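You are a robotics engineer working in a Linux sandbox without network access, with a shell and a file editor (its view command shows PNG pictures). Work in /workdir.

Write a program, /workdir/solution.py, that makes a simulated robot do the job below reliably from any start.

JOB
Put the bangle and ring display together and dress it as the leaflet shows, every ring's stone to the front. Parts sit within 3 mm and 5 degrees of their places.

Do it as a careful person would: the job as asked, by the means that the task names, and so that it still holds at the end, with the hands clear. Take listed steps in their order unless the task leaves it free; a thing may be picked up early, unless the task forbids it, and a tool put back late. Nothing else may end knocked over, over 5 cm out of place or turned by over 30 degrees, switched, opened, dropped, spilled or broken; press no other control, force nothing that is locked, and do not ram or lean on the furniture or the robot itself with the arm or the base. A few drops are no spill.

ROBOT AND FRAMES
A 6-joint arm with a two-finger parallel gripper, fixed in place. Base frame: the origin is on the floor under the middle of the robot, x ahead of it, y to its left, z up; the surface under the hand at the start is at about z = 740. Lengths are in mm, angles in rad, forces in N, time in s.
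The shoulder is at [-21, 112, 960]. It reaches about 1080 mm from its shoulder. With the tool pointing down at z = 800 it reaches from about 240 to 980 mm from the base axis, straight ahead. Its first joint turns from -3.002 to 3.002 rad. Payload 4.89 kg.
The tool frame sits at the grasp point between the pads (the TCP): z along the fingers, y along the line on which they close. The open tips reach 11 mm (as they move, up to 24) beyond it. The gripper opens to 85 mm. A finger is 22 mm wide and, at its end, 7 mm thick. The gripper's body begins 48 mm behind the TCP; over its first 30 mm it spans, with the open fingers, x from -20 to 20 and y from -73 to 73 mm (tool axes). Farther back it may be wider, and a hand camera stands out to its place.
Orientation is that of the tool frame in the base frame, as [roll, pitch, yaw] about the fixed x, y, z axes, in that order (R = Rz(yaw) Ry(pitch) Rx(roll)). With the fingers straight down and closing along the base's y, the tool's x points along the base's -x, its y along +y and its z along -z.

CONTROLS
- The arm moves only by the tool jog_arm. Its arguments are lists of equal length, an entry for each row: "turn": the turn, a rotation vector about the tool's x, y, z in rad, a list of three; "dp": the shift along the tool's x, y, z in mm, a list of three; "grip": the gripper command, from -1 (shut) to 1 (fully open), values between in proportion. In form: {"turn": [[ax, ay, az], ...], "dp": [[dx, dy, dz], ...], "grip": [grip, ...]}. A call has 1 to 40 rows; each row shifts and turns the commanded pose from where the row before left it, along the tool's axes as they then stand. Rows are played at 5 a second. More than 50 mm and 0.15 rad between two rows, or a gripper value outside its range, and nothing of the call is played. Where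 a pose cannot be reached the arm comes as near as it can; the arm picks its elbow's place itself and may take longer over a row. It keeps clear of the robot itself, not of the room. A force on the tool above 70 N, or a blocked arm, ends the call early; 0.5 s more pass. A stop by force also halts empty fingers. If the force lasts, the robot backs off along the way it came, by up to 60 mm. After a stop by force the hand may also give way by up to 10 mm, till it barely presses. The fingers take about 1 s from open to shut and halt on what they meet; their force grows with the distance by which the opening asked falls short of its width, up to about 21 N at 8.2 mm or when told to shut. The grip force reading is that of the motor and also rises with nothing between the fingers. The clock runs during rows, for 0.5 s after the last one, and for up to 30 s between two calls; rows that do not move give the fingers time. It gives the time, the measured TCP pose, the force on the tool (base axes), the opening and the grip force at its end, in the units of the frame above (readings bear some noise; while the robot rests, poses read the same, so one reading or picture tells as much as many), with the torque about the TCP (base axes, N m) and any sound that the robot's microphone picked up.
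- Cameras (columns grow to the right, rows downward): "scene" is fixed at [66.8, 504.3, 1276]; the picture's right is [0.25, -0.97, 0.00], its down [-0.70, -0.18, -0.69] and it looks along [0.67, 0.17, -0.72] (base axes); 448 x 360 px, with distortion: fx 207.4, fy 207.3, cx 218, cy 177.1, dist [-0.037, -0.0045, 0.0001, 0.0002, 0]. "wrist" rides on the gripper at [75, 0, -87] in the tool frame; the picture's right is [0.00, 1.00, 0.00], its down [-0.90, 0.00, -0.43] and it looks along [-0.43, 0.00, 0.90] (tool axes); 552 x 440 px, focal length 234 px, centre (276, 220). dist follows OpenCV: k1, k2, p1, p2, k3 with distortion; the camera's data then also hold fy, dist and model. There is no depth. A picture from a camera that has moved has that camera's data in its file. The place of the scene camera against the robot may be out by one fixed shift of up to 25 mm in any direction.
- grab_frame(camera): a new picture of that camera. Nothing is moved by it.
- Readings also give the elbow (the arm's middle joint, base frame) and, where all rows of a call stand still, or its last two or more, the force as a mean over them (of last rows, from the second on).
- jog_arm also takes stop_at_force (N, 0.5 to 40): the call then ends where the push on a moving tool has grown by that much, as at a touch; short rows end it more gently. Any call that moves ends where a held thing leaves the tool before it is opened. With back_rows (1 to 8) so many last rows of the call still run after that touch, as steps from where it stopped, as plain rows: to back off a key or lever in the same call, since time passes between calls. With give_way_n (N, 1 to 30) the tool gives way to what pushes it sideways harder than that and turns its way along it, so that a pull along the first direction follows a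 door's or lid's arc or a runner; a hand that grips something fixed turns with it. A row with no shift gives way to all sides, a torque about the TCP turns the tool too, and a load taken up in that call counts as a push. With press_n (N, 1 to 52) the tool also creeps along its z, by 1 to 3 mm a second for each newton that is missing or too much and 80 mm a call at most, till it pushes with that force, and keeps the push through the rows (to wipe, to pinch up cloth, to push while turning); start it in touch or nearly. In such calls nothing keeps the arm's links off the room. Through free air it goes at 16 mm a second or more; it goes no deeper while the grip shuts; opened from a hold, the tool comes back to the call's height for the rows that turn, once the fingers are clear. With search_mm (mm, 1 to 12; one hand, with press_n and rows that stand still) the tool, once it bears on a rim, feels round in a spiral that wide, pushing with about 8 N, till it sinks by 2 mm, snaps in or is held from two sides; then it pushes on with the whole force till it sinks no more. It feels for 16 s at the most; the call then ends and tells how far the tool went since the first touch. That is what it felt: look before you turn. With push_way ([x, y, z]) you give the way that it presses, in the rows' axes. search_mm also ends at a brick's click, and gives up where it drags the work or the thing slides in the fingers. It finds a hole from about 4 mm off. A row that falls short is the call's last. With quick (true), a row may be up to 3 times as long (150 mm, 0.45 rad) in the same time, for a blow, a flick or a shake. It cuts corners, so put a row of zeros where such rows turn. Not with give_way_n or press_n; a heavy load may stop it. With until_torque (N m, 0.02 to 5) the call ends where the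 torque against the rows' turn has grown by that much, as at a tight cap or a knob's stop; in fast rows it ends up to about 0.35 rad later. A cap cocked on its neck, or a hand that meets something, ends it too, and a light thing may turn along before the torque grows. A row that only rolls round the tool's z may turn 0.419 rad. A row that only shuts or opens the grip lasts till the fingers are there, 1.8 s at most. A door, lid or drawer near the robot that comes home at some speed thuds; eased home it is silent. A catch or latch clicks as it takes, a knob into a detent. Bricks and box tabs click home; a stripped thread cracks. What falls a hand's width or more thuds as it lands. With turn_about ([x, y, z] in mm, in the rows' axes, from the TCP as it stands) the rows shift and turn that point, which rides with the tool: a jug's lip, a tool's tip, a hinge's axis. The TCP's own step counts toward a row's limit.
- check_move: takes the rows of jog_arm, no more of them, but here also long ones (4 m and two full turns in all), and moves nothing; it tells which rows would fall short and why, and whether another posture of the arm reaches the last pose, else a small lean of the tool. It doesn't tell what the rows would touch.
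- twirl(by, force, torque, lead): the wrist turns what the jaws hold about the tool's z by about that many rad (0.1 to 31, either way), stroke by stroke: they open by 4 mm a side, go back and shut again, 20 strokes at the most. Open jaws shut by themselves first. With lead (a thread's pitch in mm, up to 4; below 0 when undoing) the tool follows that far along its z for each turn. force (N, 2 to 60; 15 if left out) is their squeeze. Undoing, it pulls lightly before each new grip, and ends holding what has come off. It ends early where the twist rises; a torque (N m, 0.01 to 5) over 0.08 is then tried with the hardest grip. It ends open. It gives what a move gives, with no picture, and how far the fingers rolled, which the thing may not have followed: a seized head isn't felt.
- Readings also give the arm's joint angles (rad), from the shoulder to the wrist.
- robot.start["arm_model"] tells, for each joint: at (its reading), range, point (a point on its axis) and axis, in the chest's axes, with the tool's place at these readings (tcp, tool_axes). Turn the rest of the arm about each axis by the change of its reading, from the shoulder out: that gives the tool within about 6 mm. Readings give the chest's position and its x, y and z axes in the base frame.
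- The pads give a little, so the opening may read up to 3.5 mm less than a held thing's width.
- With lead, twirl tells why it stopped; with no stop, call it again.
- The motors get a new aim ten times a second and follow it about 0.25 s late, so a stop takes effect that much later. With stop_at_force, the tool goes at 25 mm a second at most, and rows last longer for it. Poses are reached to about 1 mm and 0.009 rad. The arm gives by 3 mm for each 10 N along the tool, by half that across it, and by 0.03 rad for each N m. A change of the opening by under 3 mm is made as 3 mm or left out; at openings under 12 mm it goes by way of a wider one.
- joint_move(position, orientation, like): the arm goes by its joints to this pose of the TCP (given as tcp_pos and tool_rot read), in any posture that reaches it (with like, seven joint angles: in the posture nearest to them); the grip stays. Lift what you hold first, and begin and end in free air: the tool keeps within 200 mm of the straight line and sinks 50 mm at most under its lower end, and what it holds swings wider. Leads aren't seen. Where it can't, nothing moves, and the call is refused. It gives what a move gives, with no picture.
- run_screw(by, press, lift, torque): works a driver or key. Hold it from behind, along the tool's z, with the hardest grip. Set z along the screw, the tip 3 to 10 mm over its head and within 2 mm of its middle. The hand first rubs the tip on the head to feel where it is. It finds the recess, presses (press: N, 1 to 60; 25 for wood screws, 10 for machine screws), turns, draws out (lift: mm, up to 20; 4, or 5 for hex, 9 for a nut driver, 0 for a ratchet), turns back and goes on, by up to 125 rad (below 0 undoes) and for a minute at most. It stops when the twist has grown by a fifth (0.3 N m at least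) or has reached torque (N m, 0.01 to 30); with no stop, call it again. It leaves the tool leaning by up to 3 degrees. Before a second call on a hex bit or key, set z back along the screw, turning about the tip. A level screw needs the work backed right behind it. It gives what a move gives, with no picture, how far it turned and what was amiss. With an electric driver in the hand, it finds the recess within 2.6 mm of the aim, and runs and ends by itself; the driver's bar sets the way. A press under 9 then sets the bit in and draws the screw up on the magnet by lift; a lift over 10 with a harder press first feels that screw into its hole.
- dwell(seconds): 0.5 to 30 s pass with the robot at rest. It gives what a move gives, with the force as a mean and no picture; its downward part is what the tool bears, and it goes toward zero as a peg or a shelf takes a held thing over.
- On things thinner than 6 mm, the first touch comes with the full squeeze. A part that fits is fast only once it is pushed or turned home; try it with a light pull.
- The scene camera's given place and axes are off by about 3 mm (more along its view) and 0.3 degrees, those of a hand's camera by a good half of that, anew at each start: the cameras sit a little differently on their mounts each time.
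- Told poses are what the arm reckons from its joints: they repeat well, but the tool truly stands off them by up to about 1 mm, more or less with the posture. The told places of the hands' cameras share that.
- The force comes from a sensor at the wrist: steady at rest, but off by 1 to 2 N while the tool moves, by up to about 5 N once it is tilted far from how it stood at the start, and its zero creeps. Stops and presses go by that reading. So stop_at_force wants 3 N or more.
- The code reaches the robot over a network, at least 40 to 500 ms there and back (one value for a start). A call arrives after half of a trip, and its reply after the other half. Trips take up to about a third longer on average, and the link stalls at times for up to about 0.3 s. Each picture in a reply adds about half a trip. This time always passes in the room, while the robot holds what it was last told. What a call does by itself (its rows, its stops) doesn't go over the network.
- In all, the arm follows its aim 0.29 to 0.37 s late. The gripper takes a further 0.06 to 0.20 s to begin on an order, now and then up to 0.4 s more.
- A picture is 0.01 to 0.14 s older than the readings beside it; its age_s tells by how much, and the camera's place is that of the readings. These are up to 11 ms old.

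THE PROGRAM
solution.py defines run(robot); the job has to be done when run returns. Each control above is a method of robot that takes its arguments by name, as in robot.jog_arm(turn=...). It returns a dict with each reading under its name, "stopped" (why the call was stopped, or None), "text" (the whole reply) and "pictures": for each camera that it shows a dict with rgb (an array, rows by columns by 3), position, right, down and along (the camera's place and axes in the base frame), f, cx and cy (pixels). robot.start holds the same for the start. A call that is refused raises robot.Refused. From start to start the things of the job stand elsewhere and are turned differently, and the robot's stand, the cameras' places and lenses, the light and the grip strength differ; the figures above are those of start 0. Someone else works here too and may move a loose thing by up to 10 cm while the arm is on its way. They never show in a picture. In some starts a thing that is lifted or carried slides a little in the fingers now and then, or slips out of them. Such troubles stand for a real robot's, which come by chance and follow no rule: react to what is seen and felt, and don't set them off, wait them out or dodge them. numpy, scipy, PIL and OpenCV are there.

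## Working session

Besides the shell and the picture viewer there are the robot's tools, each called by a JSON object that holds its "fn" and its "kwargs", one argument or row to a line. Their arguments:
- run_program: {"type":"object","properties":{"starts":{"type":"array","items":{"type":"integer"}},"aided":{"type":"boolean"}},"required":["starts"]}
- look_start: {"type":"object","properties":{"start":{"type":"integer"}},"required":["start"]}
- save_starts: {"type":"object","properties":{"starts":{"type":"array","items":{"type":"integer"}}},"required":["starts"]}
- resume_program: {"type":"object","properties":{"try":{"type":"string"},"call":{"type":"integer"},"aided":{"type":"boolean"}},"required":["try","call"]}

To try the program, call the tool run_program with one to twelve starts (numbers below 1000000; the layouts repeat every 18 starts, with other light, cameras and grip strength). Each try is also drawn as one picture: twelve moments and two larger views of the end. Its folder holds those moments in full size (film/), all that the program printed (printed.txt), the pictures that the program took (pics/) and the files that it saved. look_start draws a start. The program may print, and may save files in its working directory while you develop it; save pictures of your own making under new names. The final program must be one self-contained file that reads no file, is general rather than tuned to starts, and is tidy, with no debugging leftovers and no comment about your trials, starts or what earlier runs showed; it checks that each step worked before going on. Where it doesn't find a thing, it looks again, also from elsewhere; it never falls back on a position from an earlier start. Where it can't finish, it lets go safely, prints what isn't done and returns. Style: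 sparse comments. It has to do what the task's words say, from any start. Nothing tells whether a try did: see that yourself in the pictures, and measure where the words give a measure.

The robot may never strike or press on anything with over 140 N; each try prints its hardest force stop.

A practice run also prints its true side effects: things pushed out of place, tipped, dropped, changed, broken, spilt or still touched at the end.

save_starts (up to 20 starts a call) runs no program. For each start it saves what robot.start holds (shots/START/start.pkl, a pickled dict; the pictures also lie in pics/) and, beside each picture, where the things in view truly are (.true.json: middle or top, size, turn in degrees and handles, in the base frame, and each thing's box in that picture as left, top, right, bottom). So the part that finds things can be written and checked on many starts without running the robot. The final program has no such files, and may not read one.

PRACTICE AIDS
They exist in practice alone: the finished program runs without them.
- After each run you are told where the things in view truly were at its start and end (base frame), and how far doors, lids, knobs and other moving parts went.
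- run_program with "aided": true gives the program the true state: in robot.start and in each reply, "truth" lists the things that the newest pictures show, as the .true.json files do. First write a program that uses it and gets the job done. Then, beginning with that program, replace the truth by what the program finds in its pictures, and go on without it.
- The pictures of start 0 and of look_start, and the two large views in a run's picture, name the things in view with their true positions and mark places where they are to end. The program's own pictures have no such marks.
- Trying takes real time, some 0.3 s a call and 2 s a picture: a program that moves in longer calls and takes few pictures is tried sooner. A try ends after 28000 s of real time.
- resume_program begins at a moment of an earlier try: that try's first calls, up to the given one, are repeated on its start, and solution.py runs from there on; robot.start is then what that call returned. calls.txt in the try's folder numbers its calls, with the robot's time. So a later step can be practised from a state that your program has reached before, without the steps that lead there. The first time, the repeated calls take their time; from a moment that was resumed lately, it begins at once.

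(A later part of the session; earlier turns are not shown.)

```bash
cd /workdir && cat src/c_arm.py
```

```text
# ---------------------------------------------------------------- the arm

class Linkage:
    """Kinematics of the six joints, elbow up and wrist unflipped."""

    def __init__(self, start):
        model = start['arm_model']
        self.joints = [i for i, (low, high) in enumerate(model['range']) if high > low]
        self.low, self.high = np.array(model['range'])[self.joints].T
        P, axes = (np.array(model[key])[self.joints] for key in ('point', 'axis'))
        self.base = P[0] + start['chest position']
        self.upper, self.fore = (np.linalg.norm(np.cross(P[i + 1] - P[i], axes[1])) for i in (1, 2))
        self.side = (P[4] - P[0]) @ axes[1]
        self.wrist = abs((P[5] - P[3]) @ axes[4])
        self.length = abs((model['tcp'] - P[4]) @ axes[5])

    def chain(self, q):
        e = np.array([np.cos(q[0]), np.sin(q[0]), 0])
        n = np.array([-e[1], e[0], 0])
        elbow = self.base + self.upper * (e * np.sin(q[1]) + Z * np.cos(q[1]))
        knuckle = elbow + self.fore * (e * np.sin(q[1] + q[2]) + Z * np.cos(q[1] + q[2]))
        rise = q[3] - q[1] - q[2]
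        u = e * np.cos(rise) + Z * np.sin(rise)
        z = (e * np.sin(rise) - Z * np.cos(rise)) * np.sin(q[4]) + n * np.cos(q[4])
        return n, u, z, elbow, knuckle, knuckle + self.side * n + self.wrist * u

    def forward(self, q):
        _, u, z, _, _, wrist = self.chain(q)
        x = -u * np.cos(q[5]) - np.cross(z, u) * np.sin(q[5])
        return pose(wrist + self.length * z, np.array([x, np.cross(z, x), z]).T)

    def inverse(self, T, spare=0.06):
        x, z = T[:3, 0], T[:3, 2]
        w = T[:3, 3] - self.length * z - self.base
        r = np.hypot(w[0], w[1])
        if r < self.side + 40:
            return None
        pan = np.arctan2(w[1], w[0]) - np.arcsin(self.side / r)
        e = np.array([np.cos(pan), np.sin(pan), 0])
        n = np.array([-e[1], e[0], 0])
        if abs(z @ n) > 0.95:
            return None
        u = unit(np.cross(z, n))
        a, b = (w - self.wrist * u) @ e, (w - self.wrist * u)[2]
        c = (a * a + b * b - self.upper ** 2 - self.fore ** 2) / (2 * self.upper * self.fore)
        if abs(c) > 1 or u @ e < -0.3:
            return None
        elbow = np.arccos(c)
        lift = np.arctan2(a, b) - np.arctan2(self.fore * np.sin(elbow), self.upper + self.fore * c)
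        q = np.array([pan, lift, elbow, lift + elbow + np.arctan2(u[2], u @ e), np.arccos(z @ n),
                      np.arctan2(-x @ np.cross(z, u), -x @ u)])
        return q if np.all((q > self.low + spare) & (q < self.high - spare)) else None

    @staticmethod
    def mast_room(q):
        """How much farther the upper arm may lean back before it meets the mast behind the robot."""
        return q[1] - np.interp(q[0], (-2.1, -1.7, 0.1, 0.5, 0.9, 1.2, 1.5, 1.8, 2.1, 2.4),
                                (0.4, -0.6, -0.6, -0.34, -0.26, -0.23, -0.14, -0.05, 0.07, 0.3))

    def spheres(self, q):
        """Centres and radii that cover the upper arm and forearm, and the wrist."""
        n, u, z, elbow, knuckle, wrist = self.chain(q)

        def string(*runs):
            P = [np.linspace(a, b, count) for a, b, count, _ in runs]
            return np.vstack(P), np.concatenate([np.full(count, r) for _, _, count, r in runs])

        corner = knuckle + self.side * n
        inner = string((self.base - 150 * Z, self.base + 20 * Z, 4, 75),
                       (self.base + 138 * n, elbow + 138 * n, 11, 62),
                       (elbow - 20 * n, elbow + 138 * n, 4, 62))
        forearm = string((elbow, knuckle, 13, 46))
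        outer = string((knuckle - 25 * n, corner, 6, 47), (corner - 25 * u, wrist, 5, 47),
                       (wrist - 25 * z, wrist + 70 * z, 4, 44))
        return inner, forearm, outer


class Arm:
    """Moves the robot and keeps its latest readings."""

    def __init__(self, robot):
        self.robot = robot
        self.links = Linkage(robot.start)
        self.read(robot.start)
        self.aim, self.trail, self.grip = self.T, [], 1.0
        self.mount = inv(self.T) @ camera_pose(robot.start['pictures']['wrist'])

    def read(self, reply):
        self.reply = reply
        self.T = pose(reply['tcp_pos'], Rotation.from_euler('xyz', reply['tool_rot']).as_matrix())
        self.q = np.array(reply['joint angles'])[self.links.joints]
        self.width = reply['width']
        self.force = np.array(reply['force'])
        return reply['stopped']

    def rows(self, poses):
        steps = [inv(a) @ b for a, b in zip([self.aim] + poses, poses)]
        return {'turn': [rotvec(s).tolist() for s in steps], 'dp': [s[:3, 3].tolist() for s in steps],
                'grip': [self.grip] * len(steps)}

    def follow(self, poses, **options):
        """Plays one row for each pose; returns why it stopped, or None."""
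        for i in range(0, len(poses), 40):
            chunk = poses[i:i + 40]
            stopped = self.read(self.robot.jog_arm(**self.rows(chunk), **options))
            if not stopped and 'out of reach' in self.reply['text']:
                stopped = 'a pose is out of reach'
            self.aim = self.T if stopped or 'press_n' in options else chunk[-1]
            if stopped:
                return stopped
        if np.linalg.norm(self.force) < 8:
            self.aim = blend(self.aim, self.T, 0.15 if apart(self.aim, self.T) < 4 else 1.0)
        return None

    def refused(self, path):
        """The first posture of a joint path that the robot's own body rules out, or None."""
        shares = np.linspace(0, 1, 36 // (len(path) - 1) + 1)[1:]
        postures = [a + (b - a) * t for a, b in zip(path, path[1:]) for t in shares]
        if any(self.links.mast_room(q) < 0.1 or q[2] > 2.4 for q in postures):
            with suppress(self.robot.Refused):
                reply = self.robot.check_move(**self.rows([self.links.forward(q) for q in postures]))
                row = re.search(r'fall short: row (\d+)', reply['text'])
                return postures[int(row.group(1)) - 1] if row else None
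        return None

    def line(self, T, step=25.0, rest=1, **options):
        D = inv(self.aim) @ T
        n = int(max(np.linalg.norm(D[:3, 3]) / step, np.linalg.norm(rotvec(D)) / 0.1)) + 1
        return self.follow([blend(self.aim, T, (i + 1) / n) for i in range(n)] + [T] * rest, **options)

    def run_path(self, path, T):
        """Follows a joint path that ends at the pose T, easing in and out of each corner."""
        poses = []
        for a, b in zip(path, path[1:]):
            probe = [self.links.forward(a + (b - a) * t) for t in np.linspace(0, 1, 13)]
            steps = [inv(A) @ B for A, B in zip(probe, probe[1:])]
            rate = max(max(np.linalg.norm(s[:3, 3]) / 44, np.linalg.norm(rotvec(s)) / 0.13) for s in steps)
            n = int(12 * rate) + 3
            speed = np.minimum(np.minimum(np.arange(1, n + 1), np.arange(n, 0, -1)), 2.0)
            poses += [self.links.forward(a + (b - a) * t) for t in np.cumsum(speed) / speed.sum()]
        self.trail = [self.aim] + poses
        return self.follow(poses[:-1] + [T, T])

    def retrace(self):
        """After a stop, goes a little way back along the path last run."""
        reached = np.argmin([apart(T, self.T) + 150 * np.linalg.norm(rotvec(inv(T) @ self.T)) for T in self.trail])
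        for T in self.trail[:max(reached, 1)][:-4:-1]:
            self.line(T)

    def jaws(self, opening):
        self.grip = float(np.clip(opening / 42.5 - 1, -1, 1))
        return self.follow([self.aim] * 2)


# ---------------------------------------------------------------- room and routes

class Room:
    """What stands where, and how much room that leaves the arm."""

    def __init__(self, links):
        self.links = links
        self.parts = []
        self.ground = None
        self.barred, self.walls = [], []
        self.fixed = placed([Box((390, 380, 200))], shift(-5, 0, links.base[2] - 260))

    def solids(self, without=()):
        return self.fixed + [s for p in self.parts if p not in without and p.T is not None for s in p.solids()]

    @staticmethod
    def unlike(a, b):
        return np.linalg.norm((a - b) * (1, 1, 1, 0.4, 0.4, 0.2))

    def bar(self, q, now):
        """Rules out the postures round q, but not the present one."""
        self.barred.append((q, min(0.25, 0.8 * self.unlike(q, now))))

    def allows(self, q, spare=0.0):
        return (q is not None and self.links.mast_room(q) > spare
                and all(self.unlike(q, centre) > radius for centre, radius in self.barred))

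    def mark_ground(self):
        """Notes the stretch of table that the kit covers."""
        P = np.vstack([apply(T, s.corners) for p in self.parts if p.T is not None for s, T in p.solids()])
        self.ground = cv2.convexHull(P[:, :2].astype(np.float32))

    def on_ground(self, points):
        return all(cv2.pointPolygonTest(self.ground, (float(x), float(y)), True) > -40 for x, y, _ in points)

    def stray(self, points):
        """How far the points lie outside the space between the robot and the kit."""
        if self.ground is None:
            return 0.0
        around = circle(300, 0, 8)[:, None, :2] + self.links.base[:2]
        fence = cv2.convexHull(np.vstack([self.ground, around]).astype(np.float32))
        return max(0.0, *(-cv2.pointPolygonTest(fence, (float(p[0]), float(p[1])), True) for p in points))

    def gap(self, T, width, solids, load=None, q=None):
        """Least clearance of arm, hand and load at the tool pose T: from things, and from the table."""
        q = self.links.inverse(T) if q is None else q
        if q is None:
            return -99.0, -99.0
        points, room = hand_skin(int(round(width)))
        P = apply(T, points)
        things, table = (distance(solids, P) - room).min(), (P[:, 2] - room).min() - TABLE
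        if load is not None:
            L = apply(T, load)
            things = min(things, distance(solids, L).min())
            P = np.vstack([P[::5], L[::3]])
        else:
            P = P[::5]
        inner, forearm, outer = self.links.spheres(q)
        C, r = (np.concatenate(v) for v in zip(inner, forearm, outer))
        things = min(things, (distance(solids, C[4:], 130.0) - r[4:]).min() - 4)
        table = min(table, (C[4:, 2] - r[4:]).min() - TABLE - 12)
        for W in self.walls:
            things = min(things, W[:3, 3] @ W[:3, 0] - max((P @ W[:3, 0]).max(), (C @ W[:3, 0] + r).max()) - 10)
        for A, spare, (B, radii) in ((P, 12, inner), (P, 8, forearm), (outer[0], 60, inner)):
            things = min(things, (np.linalg.norm(A[:, None] - B, axis=2) - radii).min() - spare)
        return things, table

    def raised(self, q, height):
        """A posture higher by height, drawn in or pushed out as far as its reach asks."""
        T = shift(z=height) @ self.links.forward(q)
        inward = unit((self.links.base - T[:3, 3]) * (1, 1, 0))
        for pull in sorted(range(-220, 240, 20), key=abs):
            r = self.links.inverse(pose(inward * pull) @ T, 0.0)
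            if self.allows(r, 0.08) and r[2] > min(q[2], 0.45) and abs(r[5] - q[5]) < 1.5:
                return r
        return q


class Route:
    """A joint path with room to spare that keeps well above the table between its ends, where it can."""

    MARGIN = 22.0

    def __init__(self, room, start, goal, width, load):
        self.room, self.links, self.solids = room, room.links, room.solids()
        self.start, self.goal, self.width, self.load = start, goal, width, load
        self.ends = [self.gaps(q) for q in (start, goal)]
        self.height, self.known = 0.0, {}

    def gaps(self, q):
        T = self.links.forward(q)
        things, table = self.room.gap(T, self.width, self.solids, self.load, q)
        if self.load is not None:
            table = min(table, apply(T, self.load)[:, 2].min() - TABLE)
        return T[:3, 3], things, table

    def free(self, q):
        """Whether a posture has room enough; close to the ends it needs little more than they have."""
        point, things, table = self.gaps(q)
        room = min(self.MARGIN, *(0.7 * min(*gaps, self.MARGIN) - 1.5 + 0.12 * np.linalg.norm(point - end)
                                  for end, *gaps in self.ends))
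        rise = min(self.height, *(above - 30 + 0.8 * np.linalg.norm((point - end)[:2]) for end, _, above in self.ends))
        return things >= room and table >= max(room, rise) and self.room.allows(q)

    def passable(self, a, b):
        key = a.tobytes() + b.tobytes()
            turn = np.abs(b - a)
            n = int((apart(self.links.forward(a), self.links.forward(b)) + 130 * turn[3:].sum() + 150 * turn[:3].sum()) / 22) + 2
            self.known[key] = all(self.free(a + (b - a) * i / n) for i in sorted(range(1, n), key=lambda i: i % 4))

    def arch(self, a, b):
        """A path from a to b that goes straight, or up, across and down."""
        for level in TABLE + np.array([0, 80, 130, 170, 220, 290, 360]):
            rises = [(q, level - self.links.forward(q)[2, 3]) for q in (a, b)]
            path = [a, *(self.room.raised(q, rise) for q, rise in rises if rise > 0), b]
            if all(self.passable(*leg) for leg in zip(path, path[1:])):
                return path
        return None

    def exits(self, q):
        """The posture q, and roomy ones that can be reached straight from it."""
        random, T, found = np.random.default_rng(len(self.room.barred)), self.links.forward(q), []
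        for size in np.tile((0.5, 1.0, 1.5), 30):
            step = random.normal(0, 45, 3) + (0, 0, 50) - T[:3, 2] * random.uniform(0, 90)
            r = self.links.inverse(pose(size * step) @ T @ spin(unit(random.normal(size=3)), size * random.uniform(0, 20)))
            if r is not None and abs(r[5] - q[5]) < 1.5 and len(found) < 16 and self.free(r) and self.passable(q, r):
                found.append(r)
        return [q] + sorted(found, key=lambda r: 20 * self.room.unlike(q, r) - min(self.gaps(r)[1:]))[:7]

    def detour(self):
        pairs = itertools.product(enumerate(self.exits(self.start)), enumerate(self.exits(self.goal)))
        for (_, a), (_, b) in sorted(pairs, key=lambda pair: pair[0][0] + pair[1][0]):
            path = self.arch(a, b)
            if path:
                return [self.start, *path, self.goal]
        return None

    def find(self):
        for height in (95.0, 0.0):
            self.height, self.known = height, {}
            path = self.arch(self.start, self.goal) or self.detour()
            if path:
                return [q for q, before in zip(path[:-1], [None] + path) if q is not before and q is not self.goal] + [self.goal]
        return None
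```

```bash
cd /workdir && cat src/d_vision.py
```

```text
# ---------------------------------------------------------------- pictures

# Hue and its half range in the plane of (log R/G, log B/G), and the strengths where a colour begins and is sure.
COLOURS = {'wood': (-33, 22, 0.08, 0.17), 'beech': (-75, 32, 0.12, 0.22), 'gilt': (-72, 20, 0.2, 0.42),
           'red': (-8, 16, 0.35, 0.65), 'green': (-152, 35, 0.06, 0.3), 'blue': (120, 30, 0.08, 0.35),
           'orange': (-41, 20, 0.15, 0.55), 'purple': (66, 27, 0.07, 0.3), 'pink': (14, 27, 0.07, 0.22),
           'cream': (-62, 30, 0.04, 0.085)}


def ramp(v, low, high):
    return np.clip((v - low) / (high - low), 0, 1)


def sample(image, uv):
    rows = uv.reshape(-1, 1, 2).astype(np.float32)
    parts = [cv2.remap(image, rows[i:i + 30000], None, cv2.INTER_LINEAR, borderMode=cv2.BORDER_CONSTANT)
             for i in range(0, len(rows), 30000)]
    return np.concatenate(parts).reshape(uv.shape[:-1] + image.shape[2:])


def camera_pose(picture):
    axes = Rotation.from_matrix(np.array([picture[k] for k in ('right', 'down', 'along')]).T)
    return pose(picture['position'], axes.as_matrix())


def table_grey(pictures):
    """The commonest near-neutral colour, which is the table's."""
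    rgb = np.vstack([cv2.blur(p['rgb'], (5, 5))[::4, ::4].reshape(-1, 3) for p in pictures]) + 4.0
    rgb = rgb[(rgb[:, 1] > 0.6 * np.percentile(rgb[:, 1], 60)) & (rgb.max(1) < 250)]
    tint = np.log(rgb[:, [0, 2]] / rgb[:, [1]])
    centre = np.zeros(2)
    for radius in (0.2, 0.12, 0.08, 0.05, 0.04):
        near = np.linalg.norm(tint - centre, axis=1) < radius
        if near.any():
            centre, grey = np.median(tint[near], axis=0), np.median(rgb[near, 1])
    return grey * np.exp([centre[0], 0, centre[1]])


class View:
    """One picture with its camera; the hand is masked out of the wrist camera's."""

    def __init__(self, picture, grey, tool=None, width=None):
        self.f, self.centre = picture['f'], np.array([picture['cx'], picture['cy']])
        self.K = np.array([[self.f, 0, self.centre[0]], [0, self.f, self.centre[1]], [0, 0, 1]])
        self.picture, rgb = picture, picture['rgb']
        if picture.get('dist') is not None:
            lens = self.K.copy()
            lens[1, 1] = picture.get('fy', self.f)
            rgb = cv2.undistort(rgb, lens, np.array(picture['dist'], float), None, self.K)
        self.rgb = rgb.astype(np.float32)
        self.told = self.camera = camera_pose(picture)
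        self.tool, self.width = tool, width
        level = np.log((cv2.GaussianBlur(self.rgb, (0, 0), 0.6) + 4) / grey.astype(np.float32))
        a, b = level[..., 0] - level[..., 1], level[..., 2] - level[..., 1]
        self.light, self.strength, self.hue = level.mean(2), np.hypot(a, b), np.degrees(np.arctan2(b, a))
        self.maps = {}
        self.open = np.zeros(rgb.shape[:2], np.float32)
        self.open[2:-2, 2:-2] = 1
        if tool is not None:
            self.open *= 1 - self.cover(placed(hand(int(round(width)))[:-2], tool), 3)

    def pixels(self, Q):
        return Q[..., :2] / np.maximum(Q[..., 2:], 1.0) * self.f + self.centre

    def project(self, P):
        Q = apply(inv(self.camera), P)
        return np.where(Q[..., 2:] > 20, self.pixels(Q), -99.0)

    def on_level(self, uv, z):
        uv = np.asarray(uv, float)
        rays = np.concatenate([(uv - self.centre) / self.f, np.ones(uv.shape[:-1] + (1,))], -1) @ self.camera[:3, :3].T
        return self.camera[:3, 3] + rays * (z - self.camera[2, 3]) / np.minimum(rays[..., 2:], -1e-3)

    def nearness(self):
        """A weight for each pixel that falls off with the distance of the table it shows."""
        rows, columns = self.open.shape
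        table = self.on_level(np.stack(np.meshgrid(np.linspace(0, columns, 24), np.linspace(0, rows, 24)), -1), TABLE)
        far = np.linalg.norm(table - self.camera[:3, 3], axis=2)
        return cv2.resize(((300 / np.maximum(far, 200)) ** 2 * (far < 1800)).astype(np.float32), (columns, rows))

    def cover(self, solids, grow=0):
        mask = np.zeros(self.rgb.shape[:2], np.uint8)
        for s, T in solids:
            Q = apply(inv(self.camera) @ T, s.corners)
            if Q[:, 2].min() < 10:
                Q = apply(inv(self.camera) @ T, s.skin(s.reach / 8))
                Q = Q[Q[:, 2] > 10]
            if len(Q) > 2:
                cv2.fillConvexPoly(mask, cv2.convexHull(np.round(self.pixels(Q)).astype(np.int32)), 1)
        return cv2.dilate(mask, np.ones((2 * grow + 1,) * 2, np.uint8))

    def masking(self, solids):
        view = copy.copy(self)
        view.open = self.open * (1 - self.cover(solids, 3))
        return view

    def colour(self, name):
        """How surely each pixel shows the named material."""
        if name not in self.maps:
            light, strength = self.light, self.strength
            if name == 'black':
                sure = ramp(-light, 0.35, 0.7)
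            elif name == 'paper':
                sure = ramp(light, 0.15, 0.33) * ramp(-strength, -0.3, -0.18)
            elif name.startswith('silver'):
                sure = ramp(light, 0.1, 0.35) * ramp(-strength, -0.2, -0.1)
            elif name == 'bare':
                sure = ramp(-np.abs(light + 0.15), -0.6, -0.45) * ramp(-strength, -0.16, -0.1)
            elif name == 'print':
                busy = cv2.GaussianBlur(np.abs(light - cv2.GaussianBlur(light, (0, 0), 1.5)).clip(0, 0.1), (0, 0), 5)
                sure = ramp(busy, 0.012, 0.03) * ramp(cv2.GaussianBlur(self.colour('paper'), (0, 0), 4), 0.1, 0.4)
            else:
                plain = name.split()[0]
                hue, spread, low, high = COLOURS[plain]
                off = np.abs((self.hue - hue + 180) % 360 - 180)
                sure = ramp(-off, -spread, -0.6 * spread) * ramp(strength, low, high)
                if name != plain:
                    pale = ramp(-off, -1.3 * spread, -0.8 * spread) * ramp(strength, 0.06, 0.2)
                    beside = cv2.dilate(ramp(sure, 0.3, 0.7), np.ones((5, 5)))
                    sure = np.maximum(sure, beside * np.maximum(pale * ramp(light, -0.3, 0.0), ramp(light, 0.35, 0.6)))
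                elif name == 'wood':
                    sure *= ramp(-light, -0.4, -0.2) * ramp(-strength, -0.9, -0.65)
                elif name == 'beech':
                    sure *= ramp(light, -0.45, -0.15)
                elif name == 'cream':
                    sure = np.maximum(sure * ramp(light, -0.55, -0.3), np.maximum(
                        ramp(light, 0.35, 0.5), ramp(self.rgb.min(2), 225, 245))) * ramp(-strength, -0.27, -0.2)
            self.maps[name] = sure.astype(np.float32)
        return self.maps[name]


# ---------------------------------------------------------------- fitting shapes to pictures

def rim(view, points, C, spacing=2.5):
    """Points in the picture along the outline of a convex cloud, with their outward normals."""
    Q = apply(C, points)
    ahead, behind = Q[Q[:, 2] > 15][:, None], Q[Q[:, 2] <= 15][None]
    cuts = ahead + (behind - ahead) * (ahead[..., 2:] - 15) / (ahead[..., 2:] - behind[..., 2:])
    Q = np.vstack([ahead[:, 0], cuts.reshape(-1, 3)])
    if len(Q) < 3:
        return np.zeros((0, 3)), np.zeros((0, 2))
    uv = view.pixels(Q)
    a = cv2.convexHull(uv.astype(np.float32), returnPoints=False)[:, 0]
    b = np.roll(a, -1)
    edge = uv[b] - uv[a]
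    length = np.linalg.norm(edge, axis=1) + 1e-9
    ends = np.cumsum(length)
    at = np.linspace(0, ends[-1], max(int(ends[-1] / spacing), 12), endpoint=False) + 1e-6
    i = np.searchsorted(ends, at).clip(0, len(ends) - 1)
    t = (1 - (ends[i] - at) / length[i])[:, None]
    inside = np.flatnonzero(np.all(np.abs(uv[a[i]] + t * edge[i] - view.centre) < view.centre - 4, axis=1))
    inside = inside[::len(inside) // 260 + 1]
    i, t = i[inside], t[inside]
    first, second = Q[a[i]], Q[b[i]]
    t = t * first[:, 2:] / (t * first[:, 2:] + (1 - t) * second[:, 2:])
    normal = edge[i][:, ::-1] * (1, -1) / length[i, None]
    normal *= np.sign(np.sum(normal * (uv[a[i]] - uv.mean(0)), axis=1))[:, None]
    return apply(inv(C), first + t * (second - first)), normal


def mouth(view, tube, C):
    """The edges round a bore: a ring's bore is lined with metal, a bangle's shows what lies behind it."""
    hoops = sorted((apply(tube.at, circle(tube.bore, z)) for z in (-tube.h, tube.h)),
                   key=lambda hoop: np.linalg.norm(apply(C, hoop.mean(0))))
    for own, other in (hoops,) if tube.bore == RING_BORE else (hoops, hoops[::-1]):
        P, N = rim(view, own, C)
        fence = view.pixels(apply(C, other)).astype(np.float32)
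        keep = np.array([tube.bore == RING_BORE or cv2.pointPolygonTest(fence, tuple(uv), False) >= 0
                         for uv in view.pixels(apply(C, P))], bool)
        yield P[keep], -N[keep]


def outline(view, solids, C, others=()):
    """Visible outline points of a shape whose pose in the camera's frame is C, solid by solid."""
    found = []
    for s in solids:
        if s.colour is None:
            continue
        P, N = rim(view, apply(s.at, s.corners), C)
        if len(P) == 0:
            continue
        if getattr(s, 'bore', 0):
            for H, M in mouth(view, s, C):
                P, N = np.vstack([P, H]), np.vstack([N, M])
        uv = view.pixels(apply(C, P))
        keep = sample(view.open, uv) > 0.99
        P, N = P[keep], N[keep]
        if len(P):
            W = apply(view.camera @ C, P)
            towards = view.camera[:3, 3] - W
            towards /= np.linalg.norm(towards, axis=1)[:, None]
            steps = np.cumsum(np.linspace(1.0, 12.0, 36))
            rays = (W[:, None] + towards[:, None] * steps[:, None]).reshape(-1, 3)
            near = placed([o for o in solids if o is not s], view.camera @ C) + list(others)
            clear = distance(near, rays, 1.0).reshape(len(P), -1).min(1) > -0.25
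            if s.colour in ('wood', 'cream'):
                alike = view.cover([(o, T) for o, T in near if o.colour == s.colour])
                clear &= sample(alike, uv[keep] + 2.5 * N) == 0
            if clear.any():
                found.append((s, P[clear], N[clear]))
    return found


def edges(view, colour, uv, normal, radius):
    """How far along each normal the material ends, and how clearly."""
    t = np.arange(-radius - 3, radius + 3.01, 0.5)
    at = uv[:, None] + normal[:, None] * t[:, None]
    along = normal[:, None, ::-1] * (0.7, -0.7)
    one, other = sample(view.rgb, at + along), sample(view.rgb, at - along)
    rgb = (one + other) / 2
    sure = sample(view.colour(colour), at)
    n = len(t) - 12
    inner = sum(sure[:, k:k + n] for k in (1, 2, 3, 4)) / 4
    outer = sum(sure[:, k:k + n] for k in (8, 9, 10, 11)) / 4
    step = np.linalg.norm(rgb[:, 2:] - rgb[:, :-2], axis=2)
    middle = step[:, 5:5 + n]
    peak = (middle >= step[:, 4:4 + n]) & (middle >= step[:, 6:6 + n])
    clarity = np.maximum(inner - outer, 0) + 0.1 * inner
    if colour.endswith('shiny'):
        # Glints hide the colour, so any crisp edge that runs the right way counts.
        clarity = np.maximum(clarity, 0.6 * ramp(middle - np.linalg.norm(one - other, axis=2)[:, 6:-6], 2, 10))
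    merit = peak * clarity * np.sqrt(middle) * np.exp(-0.5 * (t[6:-6] / (radius + 0.5)) ** 2)
    row, best = np.arange(len(uv)), merit.argmax(1)
    left, top, right = (step[row, best + k] for k in (4, 5, 6))
    fine = np.clip(0.25 * (right - left) / np.maximum(2 * top - left - right, 1e-6), -0.25, 0.25)
    return t[6 + best] + fine, np.minimum(1.6 * clarity[row, best], 1) * ramp(top, 2, 10) * (merit[row, best] > 0)


def solve(sightings, spread, radii, others=()):
    """Finds the parameters x that lay the outlines of sightings(x) on their edges.

    sightings(x) lists (view, solids, pose in the camera's frame); spread is the prior on x.
    """
    spread = np.array(spread, float)
    free = np.flatnonzero(spread)
    x = np.zeros(len(spread))
    for radius in radii:
        marks = []
        for i, (view, solids, C) in enumerate(sightings(x)):
            for s, P, N in outline(view, solids, C, others):
                uv = view.pixels(apply(C, P))
                offset, weight = edges(view, s.colour, uv, N, radius)
                marks.append((i, P, N, np.sum(uv * N, axis=1) + offset, weight))
        if not marks:
            break
        weight = np.concatenate([m[4] for m in marks])

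        def misses(x):
            seen = sightings(x)
            return np.concatenate([np.sum(seen[i][0].pixels(apply(seen[i][2], P)) * N, axis=1) - goal
                                   for i, P, N, goal, _ in marks])

        r = misses(x)
        J = np.stack([(misses(x + 0.01 * np.eye(len(x))[k]) - r) / 0.01 for k in free], 1)
        dx = np.zeros(len(free))
        for scale in (radius, radius / 2, radius / 4, radius / 4):
            w = weight / (1 + ((r + J @ dx) / max(scale, 0.6)) ** 2) ** 2
            prior = 1 / spread[free] ** 2
            dx = -np.linalg.solve(J.T @ (J * w[:, None]) + np.diag(prior), J.T @ (w * r) + prior * x[free])
        x[free] += dx
    return x


def nudge(x):
    """The pose for three shifts in mm and three turns in degrees."""
    return pose(x[:3], cv2.Rodrigues(np.radians(x[3:6]))[0])


ON_TABLE = (30, 30, 0, 0, 0, 25)


def refine(solids, T, views, spread=ON_TABLE, frame=None, radii=(6, 4, 3, 2, 2), others=()):
    """The pose near T that fits the views best.

    It moves along and about the axes of frame, as freely as spread says: six sizes, or rows of likely nudges.
    """
    frame = pose(T[:3, 3]) if frame is None else frame
    rest = inv(frame) @ T
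    eyes = [inv(v.camera) @ frame for v in views]
    ways = np.array(spread if np.ndim(spread) == 2 else np.diag(spread), float)
    sizes = np.linalg.norm(ways, axis=1)
    ways /= np.maximum(sizes, 1e-9)[:, None]

    def sightings(x):
        there = nudge(x @ ways) @ rest
        return [(v, solids, eye @ there) for v, eye in zip(views, eyes)]

    return frame @ nudge(solve(sightings, sizes, radii, others) @ ways) @ rest


def ballots(solids, T, views, others, slack):
    """For each visible solid: its material, how well each outline point lies on an edge, and what ways it pins down."""
    for view in views:
        C = inv(view.camera) @ T
        for s, P, N in outline(view, solids, C, others):
            uv = view.pixels(apply(C, P))
            offset, weight = edges(view, s.colour, uv, N, 2)
            normals = np.c_[N, np.sum(N * (view.centre - uv), axis=1) / view.f] @ C[:3, :3]
            yield s.colour, weight * ramp(-np.abs(offset), -slack - 0.6, -slack + 0.4), normals


def support(solids, T, views, others=(), slack=1.2):
    """The share of the visible outline that lies on a fitting edge, and the number of points judged."""
    votes = {}
    for colour, vote, _ in ballots(solids, T, views, others, slack):
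        votes.setdefault(colour, []).append(vote)
    if not votes:
        return 0.0, 0
    votes = [np.concatenate(v) for v in votes.values()]
    mean = np.average([np.log(v.mean() + 0.04) for v in votes], weights=[len(v) ** 0.5 for v in votes])
    return float(np.exp(mean) - 0.04), sum(map(len, votes))


def anchored(solids, T, views, others=(), slack=1.5):
    """The share of fitting outline along the shape's x or along its y, whichever is less."""
    fitting, judged = np.zeros(2), np.full(2, 4.0)
    for _, vote, normals in ballots(solids, T, views, others, slack):
        fitting += vote @ normals[:, :2] ** 2
        judged += (normals[:, :2] ** 2).sum(0)
    return (fitting / judged).min()
```

```bash
cd /workdir && cat src/e_find.py src/f_plan.py
```

```text
# ---------------------------------------------------------------- finding things

def resting(kind, variant, upset=False):
    """The ways a part can lie on a level top, each with the range of yaws to try."""
    if not upset:
        return [{'board': (np.eye(4), 180), 'post': (shift(z=14) @ spin(X, 90), 180), 'bar': (shift(z=23), 180),
                 'bangle': (shift(z=7.5), 0), 'cone': (np.eye(4), 0), 'ring': (shift(z=4.5), 360)}[kind]]
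    if kind == 'cone':
        droop = np.degrees(np.arctan2(CONE_RADIUS - CONE_HIGH, CONE_HEIGHTS[variant] - CONE_FOOT))
        lying = shift(z=CONE_RADIUS) @ spin(X, 90) @ shift(z=-CONE_FOOT / 2)
        return [(lying, 360), (shift(0, -8, 0) @ spin(X, droop) @ shift(0, 8, 0) @ lying, 360)]
    if kind == 'bangle':
        return [(shift(z=BANGLE_RADIUS) @ spin(X, 90), 180)]
    if kind == 'ring':
        return [(shift(z=RING_RADIUS) @ spin(X, 90) @ spin(Z, 50), 360)]
    return []


class Chart:
    """Colour evidence from several views, on level grids over the table."""

    def __init__(self, views, centre, half, cell, hidden=()):
        self.views, self.cell = views, cell
        steps = np.arange(-half, half + 1, cell)
        self.xy = np.stack(np.meshgrid(centre[0] + steps, centre[1] + steps), -1)
        self.weights = [v.nearness() * v.open * (1 - v.cover(hidden, 2)) for v in views]
        self.layers = {}

    def layer(self, colour, z):
        if (colour, z) not in self.layers:
            plane = np.array([[self.cell, 0, self.xy[0, 0, 0]], [0, self.cell, self.xy[0, 0, 1]], [0, 0, z], [0, 0, 1]])
            total = sum(cv2.warpPerspective(cv2.merge([v.colour(colour) * w, w]), v.K @ inv(v.camera)[:3] @ plane,
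                                            self.xy.shape[:2], flags=cv2.INTER_LINEAR | cv2.WARP_INVERSE_MAP)
                        for v, w in zip(self.views, self.weights))
            self.layers[colour, z] = total[..., 0] / (total[..., 1] + 0.05)
        return self.layers[colour, z]

    def bare(self, solids):
        """The distance of each cell from all but bare table and these solids."""
        cells = np.concatenate([self.xy, np.full(self.xy.shape[:2] + (1,), TABLE + 10)], 2)
        under = distance(solids, cells.reshape(-1, 3)).reshape(cells.shape[:2]) < 30
        empty = ((self.layer('bare', TABLE) > 0.6) | under).astype(np.uint8)
        return cv2.distanceTransform(empty, cv2.DIST_L2, 3) * self.cell

    def cells(self, points):
        return (points[:, :2] - self.xy[0, 0]) / self.cell

    def spots(self, solids, rest, yaws, count):
        """Likely poses of a shape that lies like rest, best first, each with its score."""
        points = apply(rest, skin(solids, 6))
        radius = np.linalg.norm(points[:, :2], axis=1).max()
        steps = np.arange(-int((radius + 16) / self.cell), int((radius + 16) / self.cell) + 1) * self.cell
        grid = np.stack(np.meshgrid(steps, steps), -1).reshape(-1, 2)
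        colours = {s.colour.split()[0] for s in solids if s.colour} - {'silver'}
        slices = []
        for colour in colours:
            own = placed([s for s in solids if s.colour and s.colour.startswith(colour)], rest)
            heights = np.concatenate([apply(T, s.corners)[:, 2] for s, T in own])
            shares = (0.75,) if np.ptp(heights) < 33 else (0.2, 0.5, 0.75)
            for share in shares:
                z = round(heights.min() + share * np.ptp(heights))
                d = distance(own, np.c_[grid, np.full(len(grid), z)]).reshape(len(steps), -1)
                inside, halo = ramp(-d, -self.cell * 0.7, 0), (d > 4.5) & (d < 14)
                if inside.any():
                    slices.append((self.layer(colour, z), (inside / inside.sum() - halo / halo.sum()).astype(np.float32),
                                   1 / len(shares) / len(colours)))
        angles = np.linspace(0, yaws, max(1, int(np.radians(yaws) * radius / 7)), endpoint=False)
        middle = (len(steps) // 2,) * 2
        best, turn = np.full(self.xy.shape[:2], -1.0), np.zeros(self.xy.shape[:2])
        for yaw in angles:
            M = cv2.getRotationMatrix2D(middle, -yaw, 1)
            score = sum(w * cv2.filter2D(layer, -1, cv2.warpAffine(kernel, M, kernel.shape), borderType=cv2.BORDER_CONSTANT)
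                        for layer, kernel, w in slices)
            turn[score > best] = yaw
            best = np.maximum(best, score)
        found = []
        for _ in range(count):
            i = np.unravel_index(best.argmax(), best.shape)
            if best[i] < 0.08:
                break
            found.append((float(best[i]), shift(*self.xy[i]) @ spin(Z, turn[i]) @ rest))
            best[np.linalg.norm(self.xy - self.xy[i], axis=2) < 22] = -1
        return found


def nearest_views(views, point, count=4):
    """The closest views that have the point in sight."""
    seeing = [v for v in views if sample(v.open, v.project(point[None]))[0] > 0.5]
    return sorted(seeing, key=lambda v: np.linalg.norm(v.camera[:3, 3] - point))[:count]


def find_leaflet(views):
    """Tries each long side of the printed white patch in each view as the leaflet's lower edge."""
    solids, trials, patches = shape('leaflet'), [], []
    for view in views:
        printed = view.colour('print') * view.open
        white = ((view.colour('paper') * view.open > 0.5) & (cv2.dilate(printed, np.ones((15, 15))) > 0.7)).astype(np.uint8)
        count, labels = cv2.connectedComponents(cv2.morphologyEx(white, cv2.MORPH_CLOSE, np.ones((3, 3))))
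        hulls = [cv2.convexHull(cv2.findNonZero((labels == i).astype(np.uint8)))
                 for i in np.argsort(np.bincount(labels.ravel())[1:])[-4:] + 1]
        hull = max(hulls, key=cv2.contourArea, default=None)
        if hull is None or cv2.contourArea(hull) < 1500:
            continue
        patches.append((view, cv2.fillConvexPoly(np.zeros_like(white), hull, 1)[::3, ::3] * view.open[::3, ::3]))
        corners = view.on_level(cv2.approxPolyDP(hull, 2.5, True)[:, 0], TABLE)
        for a, b in zip(corners, np.roll(corners, -1, 0)):
            if 60 < np.linalg.norm(b - a) < 460:
                along = unit(a - b)
                trials += [flat(*middle[:2], heading(along)) for middle in (a - 211 * along, b + 211 * along)]

    def overlap(T):
        faces = [(v.cover(placed(solids[:1], T))[::3, ::3] * v.open[::3, ::3], patch) for v, patch in patches]
        return np.mean([(face * patch).sum() / np.maximum(face, patch).sum() for face, patch in faces])

    fits = [refine(solids, T, views, radii=(12, 9, 6, 4, 2)) for T in sorted(trials, key=overlap)[-3:]]
    best = max(fits, key=lambda T: overlap(T) + support(solids, T, views, slack=2.0)[0], default=None)
    return best if best is not None and min(overlap(best), support(solids, best, views, slack=2.0)[0]) > 0.45 else None


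def steps_across(views, frame, value):
    """Distances along the frame's x, and the mean step of a picture value across the line on the table at each."""
    reach, along = np.meshgrid(np.arange(80, 950, 5.0), np.arange(-600, 601, 15.0))
    points, total, count = apply(frame, np.stack([reach, along, 0 * reach], -1)), 0, 15
    for view in views:
        uv = view.project(points)
        seen, level = sample(view.open, uv) > 0.99, sample(value(view), uv)
        seen = seen[:, 4:] & seen[:, :-4]
        total, count = total + ((level[:, 4:] - level[:, :-4]).clip(-0.3, 0.3) * seen).sum(0), count + seen.sum(0)
    return reach[0, 2:-2], total / count


def find_walls(views, things, centre, robot):
    """The walls that the table stands against, square to its front edge; each frame's x points into its wall."""
    views, walls = [view.masking(things) for view in views], []
    corners = np.vstack([apply(T, s.corners) for s, T in things])
    front = heading(robot - centre)
    for yaws, value in ((np.arange(-70, 71, 4), lambda v: -v.colour('bare')), (np.arange(-4, 4.1, 0.5), lambda v: v.strength)):
        front = max(front + yaws, key=lambda yaw: steps_across(views, flat(*centre[:2], yaw), value)[1].max())
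    for turn in (90, 180, 270):
        frame = flat(*centre[:2], front + turn)
        reach, step = steps_across(views, frame, lambda v: v.light)
        step *= reach > apply(inv(frame), np.vstack([corners, robot]))[:, 0].max() - 20
        log(' wall', turn, reach[step.argmax()], round(step.max(), 2))
        if step.max() > 0.11:
            walls.append(frame @ shift(reach[step.argmax()] - 25))
    return walls


# ---------------------------------------------------------------- grasps and plans

DOWN = spin(X, 180)


class Grasp:
    """A hold on a part; a positive tilt leans the hand back so that its camera is uppermost."""

    def __init__(self, contact, tilt, span, depth, side=0.0, merit=0.0, slack=12.0):
        self.at = contact @ DOWN @ spin(Y, tilt) @ shift(side, 0, depth - tip(span))
        self.span, self.opening, self.merit = span, min(span + slack, 85.0), merit
        self.shut = self.at

    def like(self, at):
        grasp = copy.copy(self)
        grasp.at = at
        return grasp


def low(height, tilt):
    """Depth and side offset that bring the pads' lowest corner this far below the contact."""
    s, c = abs(np.sin(np.radians(tilt))), np.cos(np.radians(tilt))
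    edge = 11.0 if abs(tilt) < 12 else min(11.0, height / (s + c) * (1.4 if abs(tilt) < 30 else 1.0))
    return (height - edge * s) / c, np.sign(tilt) * (11 - edge)


@lru_cache(None)
def grasps(kind, variant, use):
    """The holds for fitting a part, or for merely moving it."""
    here = np.eye(4)
    if kind == 'post':
        found = [Grasp(shift(z=z), t - 90, 28, *low(12, t), -((t - 45) / 8) ** 2 - abs(z) / 30)
                 for t in (45, 36, 52, 25) for z in (0, 20, -20)]
        if use == 'move':
            found += [Grasp(spin(Y, 90), t, 28, *low(12, t), 1) for t in (0, 20)]
            # Rolled for more reach; the post turns square to the pads as they shut.
            for roll in (9, -9, 16, -16, 23, -23):
                grasp = Grasp(spin(Y, 90), 0, 28, 11 - abs(roll) / 3, 0, -abs(roll) / 4, 13)
                found.append(grasp.like(spin(Z, roll) @ grasp.at))
        return found
    if kind == 'bar':
        found = [Grasp(here, t, BLOCK, *low(16, t), -abs(t) / 10) for t in (0, 15, -15, 28)]
        if use == 'move':
            found += [Grasp(shift(x) @ spin(X, roll), t, 2 * BAR_RADIUS, depth, 0, -1 - abs(roll) / 20 - t / 20, 9)
                      for x in (-42, 42) for t in (0, 15, 28)
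                      for roll, depth in ((18, 7 - t / 8), (-18, 7 - t / 8), (28, 4 - t / 8), (-28, 4 - t / 8))]
        return found
    if kind == 'bangle':
        if use == 'fit':
            return [Grasp(here, 90 + t, 2 * BANGLE_RADIUS, 12, 0, -abs(t) / 8) for t in (0, 15, -15)]
        tilts = (45, 50, 40) if use == 'hang' else (0, 20, 45)
        return [Grasp(here, t, 2 * BANGLE_RADIUS, *low(6, t), -abs(t - tilts[0]) / 10) for t in tilts]
    if kind == 'cone':
        tilts = (28, 36, 44, 51, 58, -45) + ((20,) if variant != 'tall' else ())
        return [Grasp(shift(z=9), t, 2 * CONE_RADIUS, *low(7.2, t), -abs(t - 28) / 10) for t in tilts]
    if kind == 'ring':
        holds = list(itertools.product((-90, 90), (0, 10, -10, 22, -22), (0, 18, -18)))
        if use == 'move':
            # With the hand leaning away from the stone, the pads clear it however they are skewed.
            holds += [(yaw, t, skew) for yaw, side in ((-90, 1), (90, -1)) for t in (35 * side, 48 * side)
                      for skew in (0, 20, -20, 40, -40)]
            holds += [(yaw, t, 0) for yaw, side in ((-90, -1), (90, 1)) for t in (35 * side, 48 * side)]
        return [Grasp(spin(Z, yaw + skew), t, 2 * RING_RADIUS, *low(3.3, t), -abs(t) / 6 - abs(skew) / 6 - (yaw > 0), 9)
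                for yaw, t, skew in holds]
    return []


class Planner:
    """Chooses holds and postures that keep clear of everything."""

    def __init__(self, arm, room):
        self.arm, self.room, self.links = arm, room, arm.links

    def comfort(self, *poses):
        """Merit of poses taken in one go: within easy reach, over known ground and near the present posture."""
        postures = [self.links.inverse(T) for T in poses]
        if not all(self.room.allows(q, 0.02) and q[2] > 0.12 for q in postures) or np.ptp(np.array(postures)[:, 5]) > 1.5:
            return None
        strays = [self.room.stray(np.array([T[:3, 3] - 240 * T[:3, 2], apply(T, (80, 0, -97))])) for T in poses]
        return -max(10 * max(0.6 - q[2], 0) + 8 * max(abs(q[5]) - 2.7, 0) + 8 * max(abs(np.cos(q[4])) - 0.75, 0)
                    + 20 * max(0.2 - self.links.mast_room(q), 0) + stray / 12 + 0.25 * abs(q[5] - self.arm.q[5])
                    for q, stray in zip(postures, strays))

    def stance(self, part, grasp, poses, ways=(), base=(), best=-30.0):
        """The best of these part poses for the hand to hold it in, as (merit, pose), or None.

        The hand must be free to leave backwards, and to come by each of the shifts in ways.
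        """
        things = self.room.solids((part, *base))
        under = [s for p in base for s in p.solids()]
        rated = []
        for P in poses:
            T = P @ grasp.at
            if T[2, 2] < -0.25:
                ease = self.comfort(T, T @ shift(z=-60), *(pose(w) @ T for w in ways))
                if ease is not None:
                    rated.append((ease, P, T))
        found = None
        for ease, P, T in sorted(rated, key=lambda r: -r[0]):
            if ease + 12 <= best:
                break
            gap = 12.0
            for W, width in ((T, grasp.opening), (T, grasp.span), (T @ shift(z=-30), grasp.opening),
                             (T @ shift(z=-60), grasp.opening), *((pose(w) @ T, grasp.span) for w in ways)):
                clear, table = self.room.gap(W, width, things)
                if table < 0.6 or under and self.room.gap(W, width, under)[0] < 0.6:
                    clear = -99.0
                gap = min(gap, clear)
                if gap < 0.5 or ease + self.worth(gap) <= best:
                    break
            else:
                best = ease + self.worth(gap)
                found = best, P
        return found

    @staticmethod
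    def worth(gap):
        return 12 - (12 - gap) ** 2 / 12

    def transfer(self, part, use, goals, ways, base, start=None, off=25 * Z):
        """The best grasp to take a part off and to one of the goals, as (merit, grasp, pose now, pose then)."""
        turns = symmetries(part.kind)
        now = [(part.T if start is None else start) @ S for S in turns]
        rests_on = [p for p in self.room.parts if p is not part and p.T is not None and p.kind in ('board', 'bar', 'cone')
                    and (p.mounted or p.kind == 'board') and distance(p.solids(), apply(now[0], part.skin)).min() < 4]
        best = None
        for grasp in sorted(grasps(part.kind, part.variant, use), key=lambda g: -g.merit):
            floor = -30.0 if best is None else best[0] - grasp.merit - 12
            pick = self.stance(part, grasp, now, [off], rests_on, floor)
            if pick is None:
                continue
            floor = -30.0 if best is None else best[0] - grasp.merit - pick[0]
            place = self.stance(part, grasp.like(grasp.shut), [G @ S for G in goals for S in turns], ways, base, floor)
            if place is not None:
                best = pick[0] + place[0] + grasp.merit, grasp, pick[1], place[1]
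        return best

    def slide(self, part, goal, rise):
        """Like transfer, for a bangle that is lifted by rise and shifted along the bar without being turned."""
        way, turns = (goal - part.T)[:3, 3], symmetries(part.kind)
        ways = [rise * Z, way / 2 + rise * Z, way + rise * Z, way]
        plans = [(found[0] + grasp.merit, grasp, found[1]) for grasp in grasps(part.kind, part.variant, 'fit')
                 for found in [self.stance(part, grasp, [part.T @ S for S in turns], ways)] if found]
        if not plans:
            return None
        merit, grasp, now = max(plans, key=lambda plan: plan[0])
        return merit, grasp, now, most_like(now, goal, part.kind)

    def viewpoint(self, points, span, load, ignore, shunned, yaws=range(0, 360, 20), tilts=(25, 10, 40, 52)):
        """A tool pose whose camera has the points in plain view from span away, unlike the shunned poses."""
        target = (points.min(0) + points.max(0)) / 2
        sight = apply(self.arm.mount, (0, -0.15 * span, span))
        solids, screens = self.room.solids(), self.room.solids(ignore)
        rated = []
        for yaw, (rank, tilt) in itertools.product(yaws, enumerate(tilts)):
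            T = pose(target) @ spin(Z, yaw) @ DOWN @ spin(Y, tilt) @ pose(-sight)
            ease = self.comfort(T)
            if ease is not None:
                like = sum(np.exp(-(np.linalg.norm(rotvec(inv(S) @ T)) / 1.2) ** 2) for S in shunned)
                rated.append((ease - 0.9 * rank - 12 * like, T))
        best, found = -60.0, None
        points = points[::max(len(points) // 16, 1)]
        for ease, T in sorted(rated, key=lambda r: -r[0]):
            if ease <= best:
                break
            gap = min(self.room.gap(T, self.arm.width, solids, load))
            if gap > 10 and (load is None or apply(T, load)[:, 2].min() > TABLE + 40):
                eye = apply(T, self.arm.mount[:3, 3])
                rays = points[:, None] + (eye - points)[:, None] * np.linspace(0.04, 0.9, 40)[:, None]
                hidden = (distance(screens, rays.reshape(-1, 3), 1.0).reshape(len(points), -1).min(1) < 0).mean()
                merit = ease - 15 * hidden - max(25 - gap, 0) / 4
                if merit > best:
                    best, found = merit, T
        return found
```

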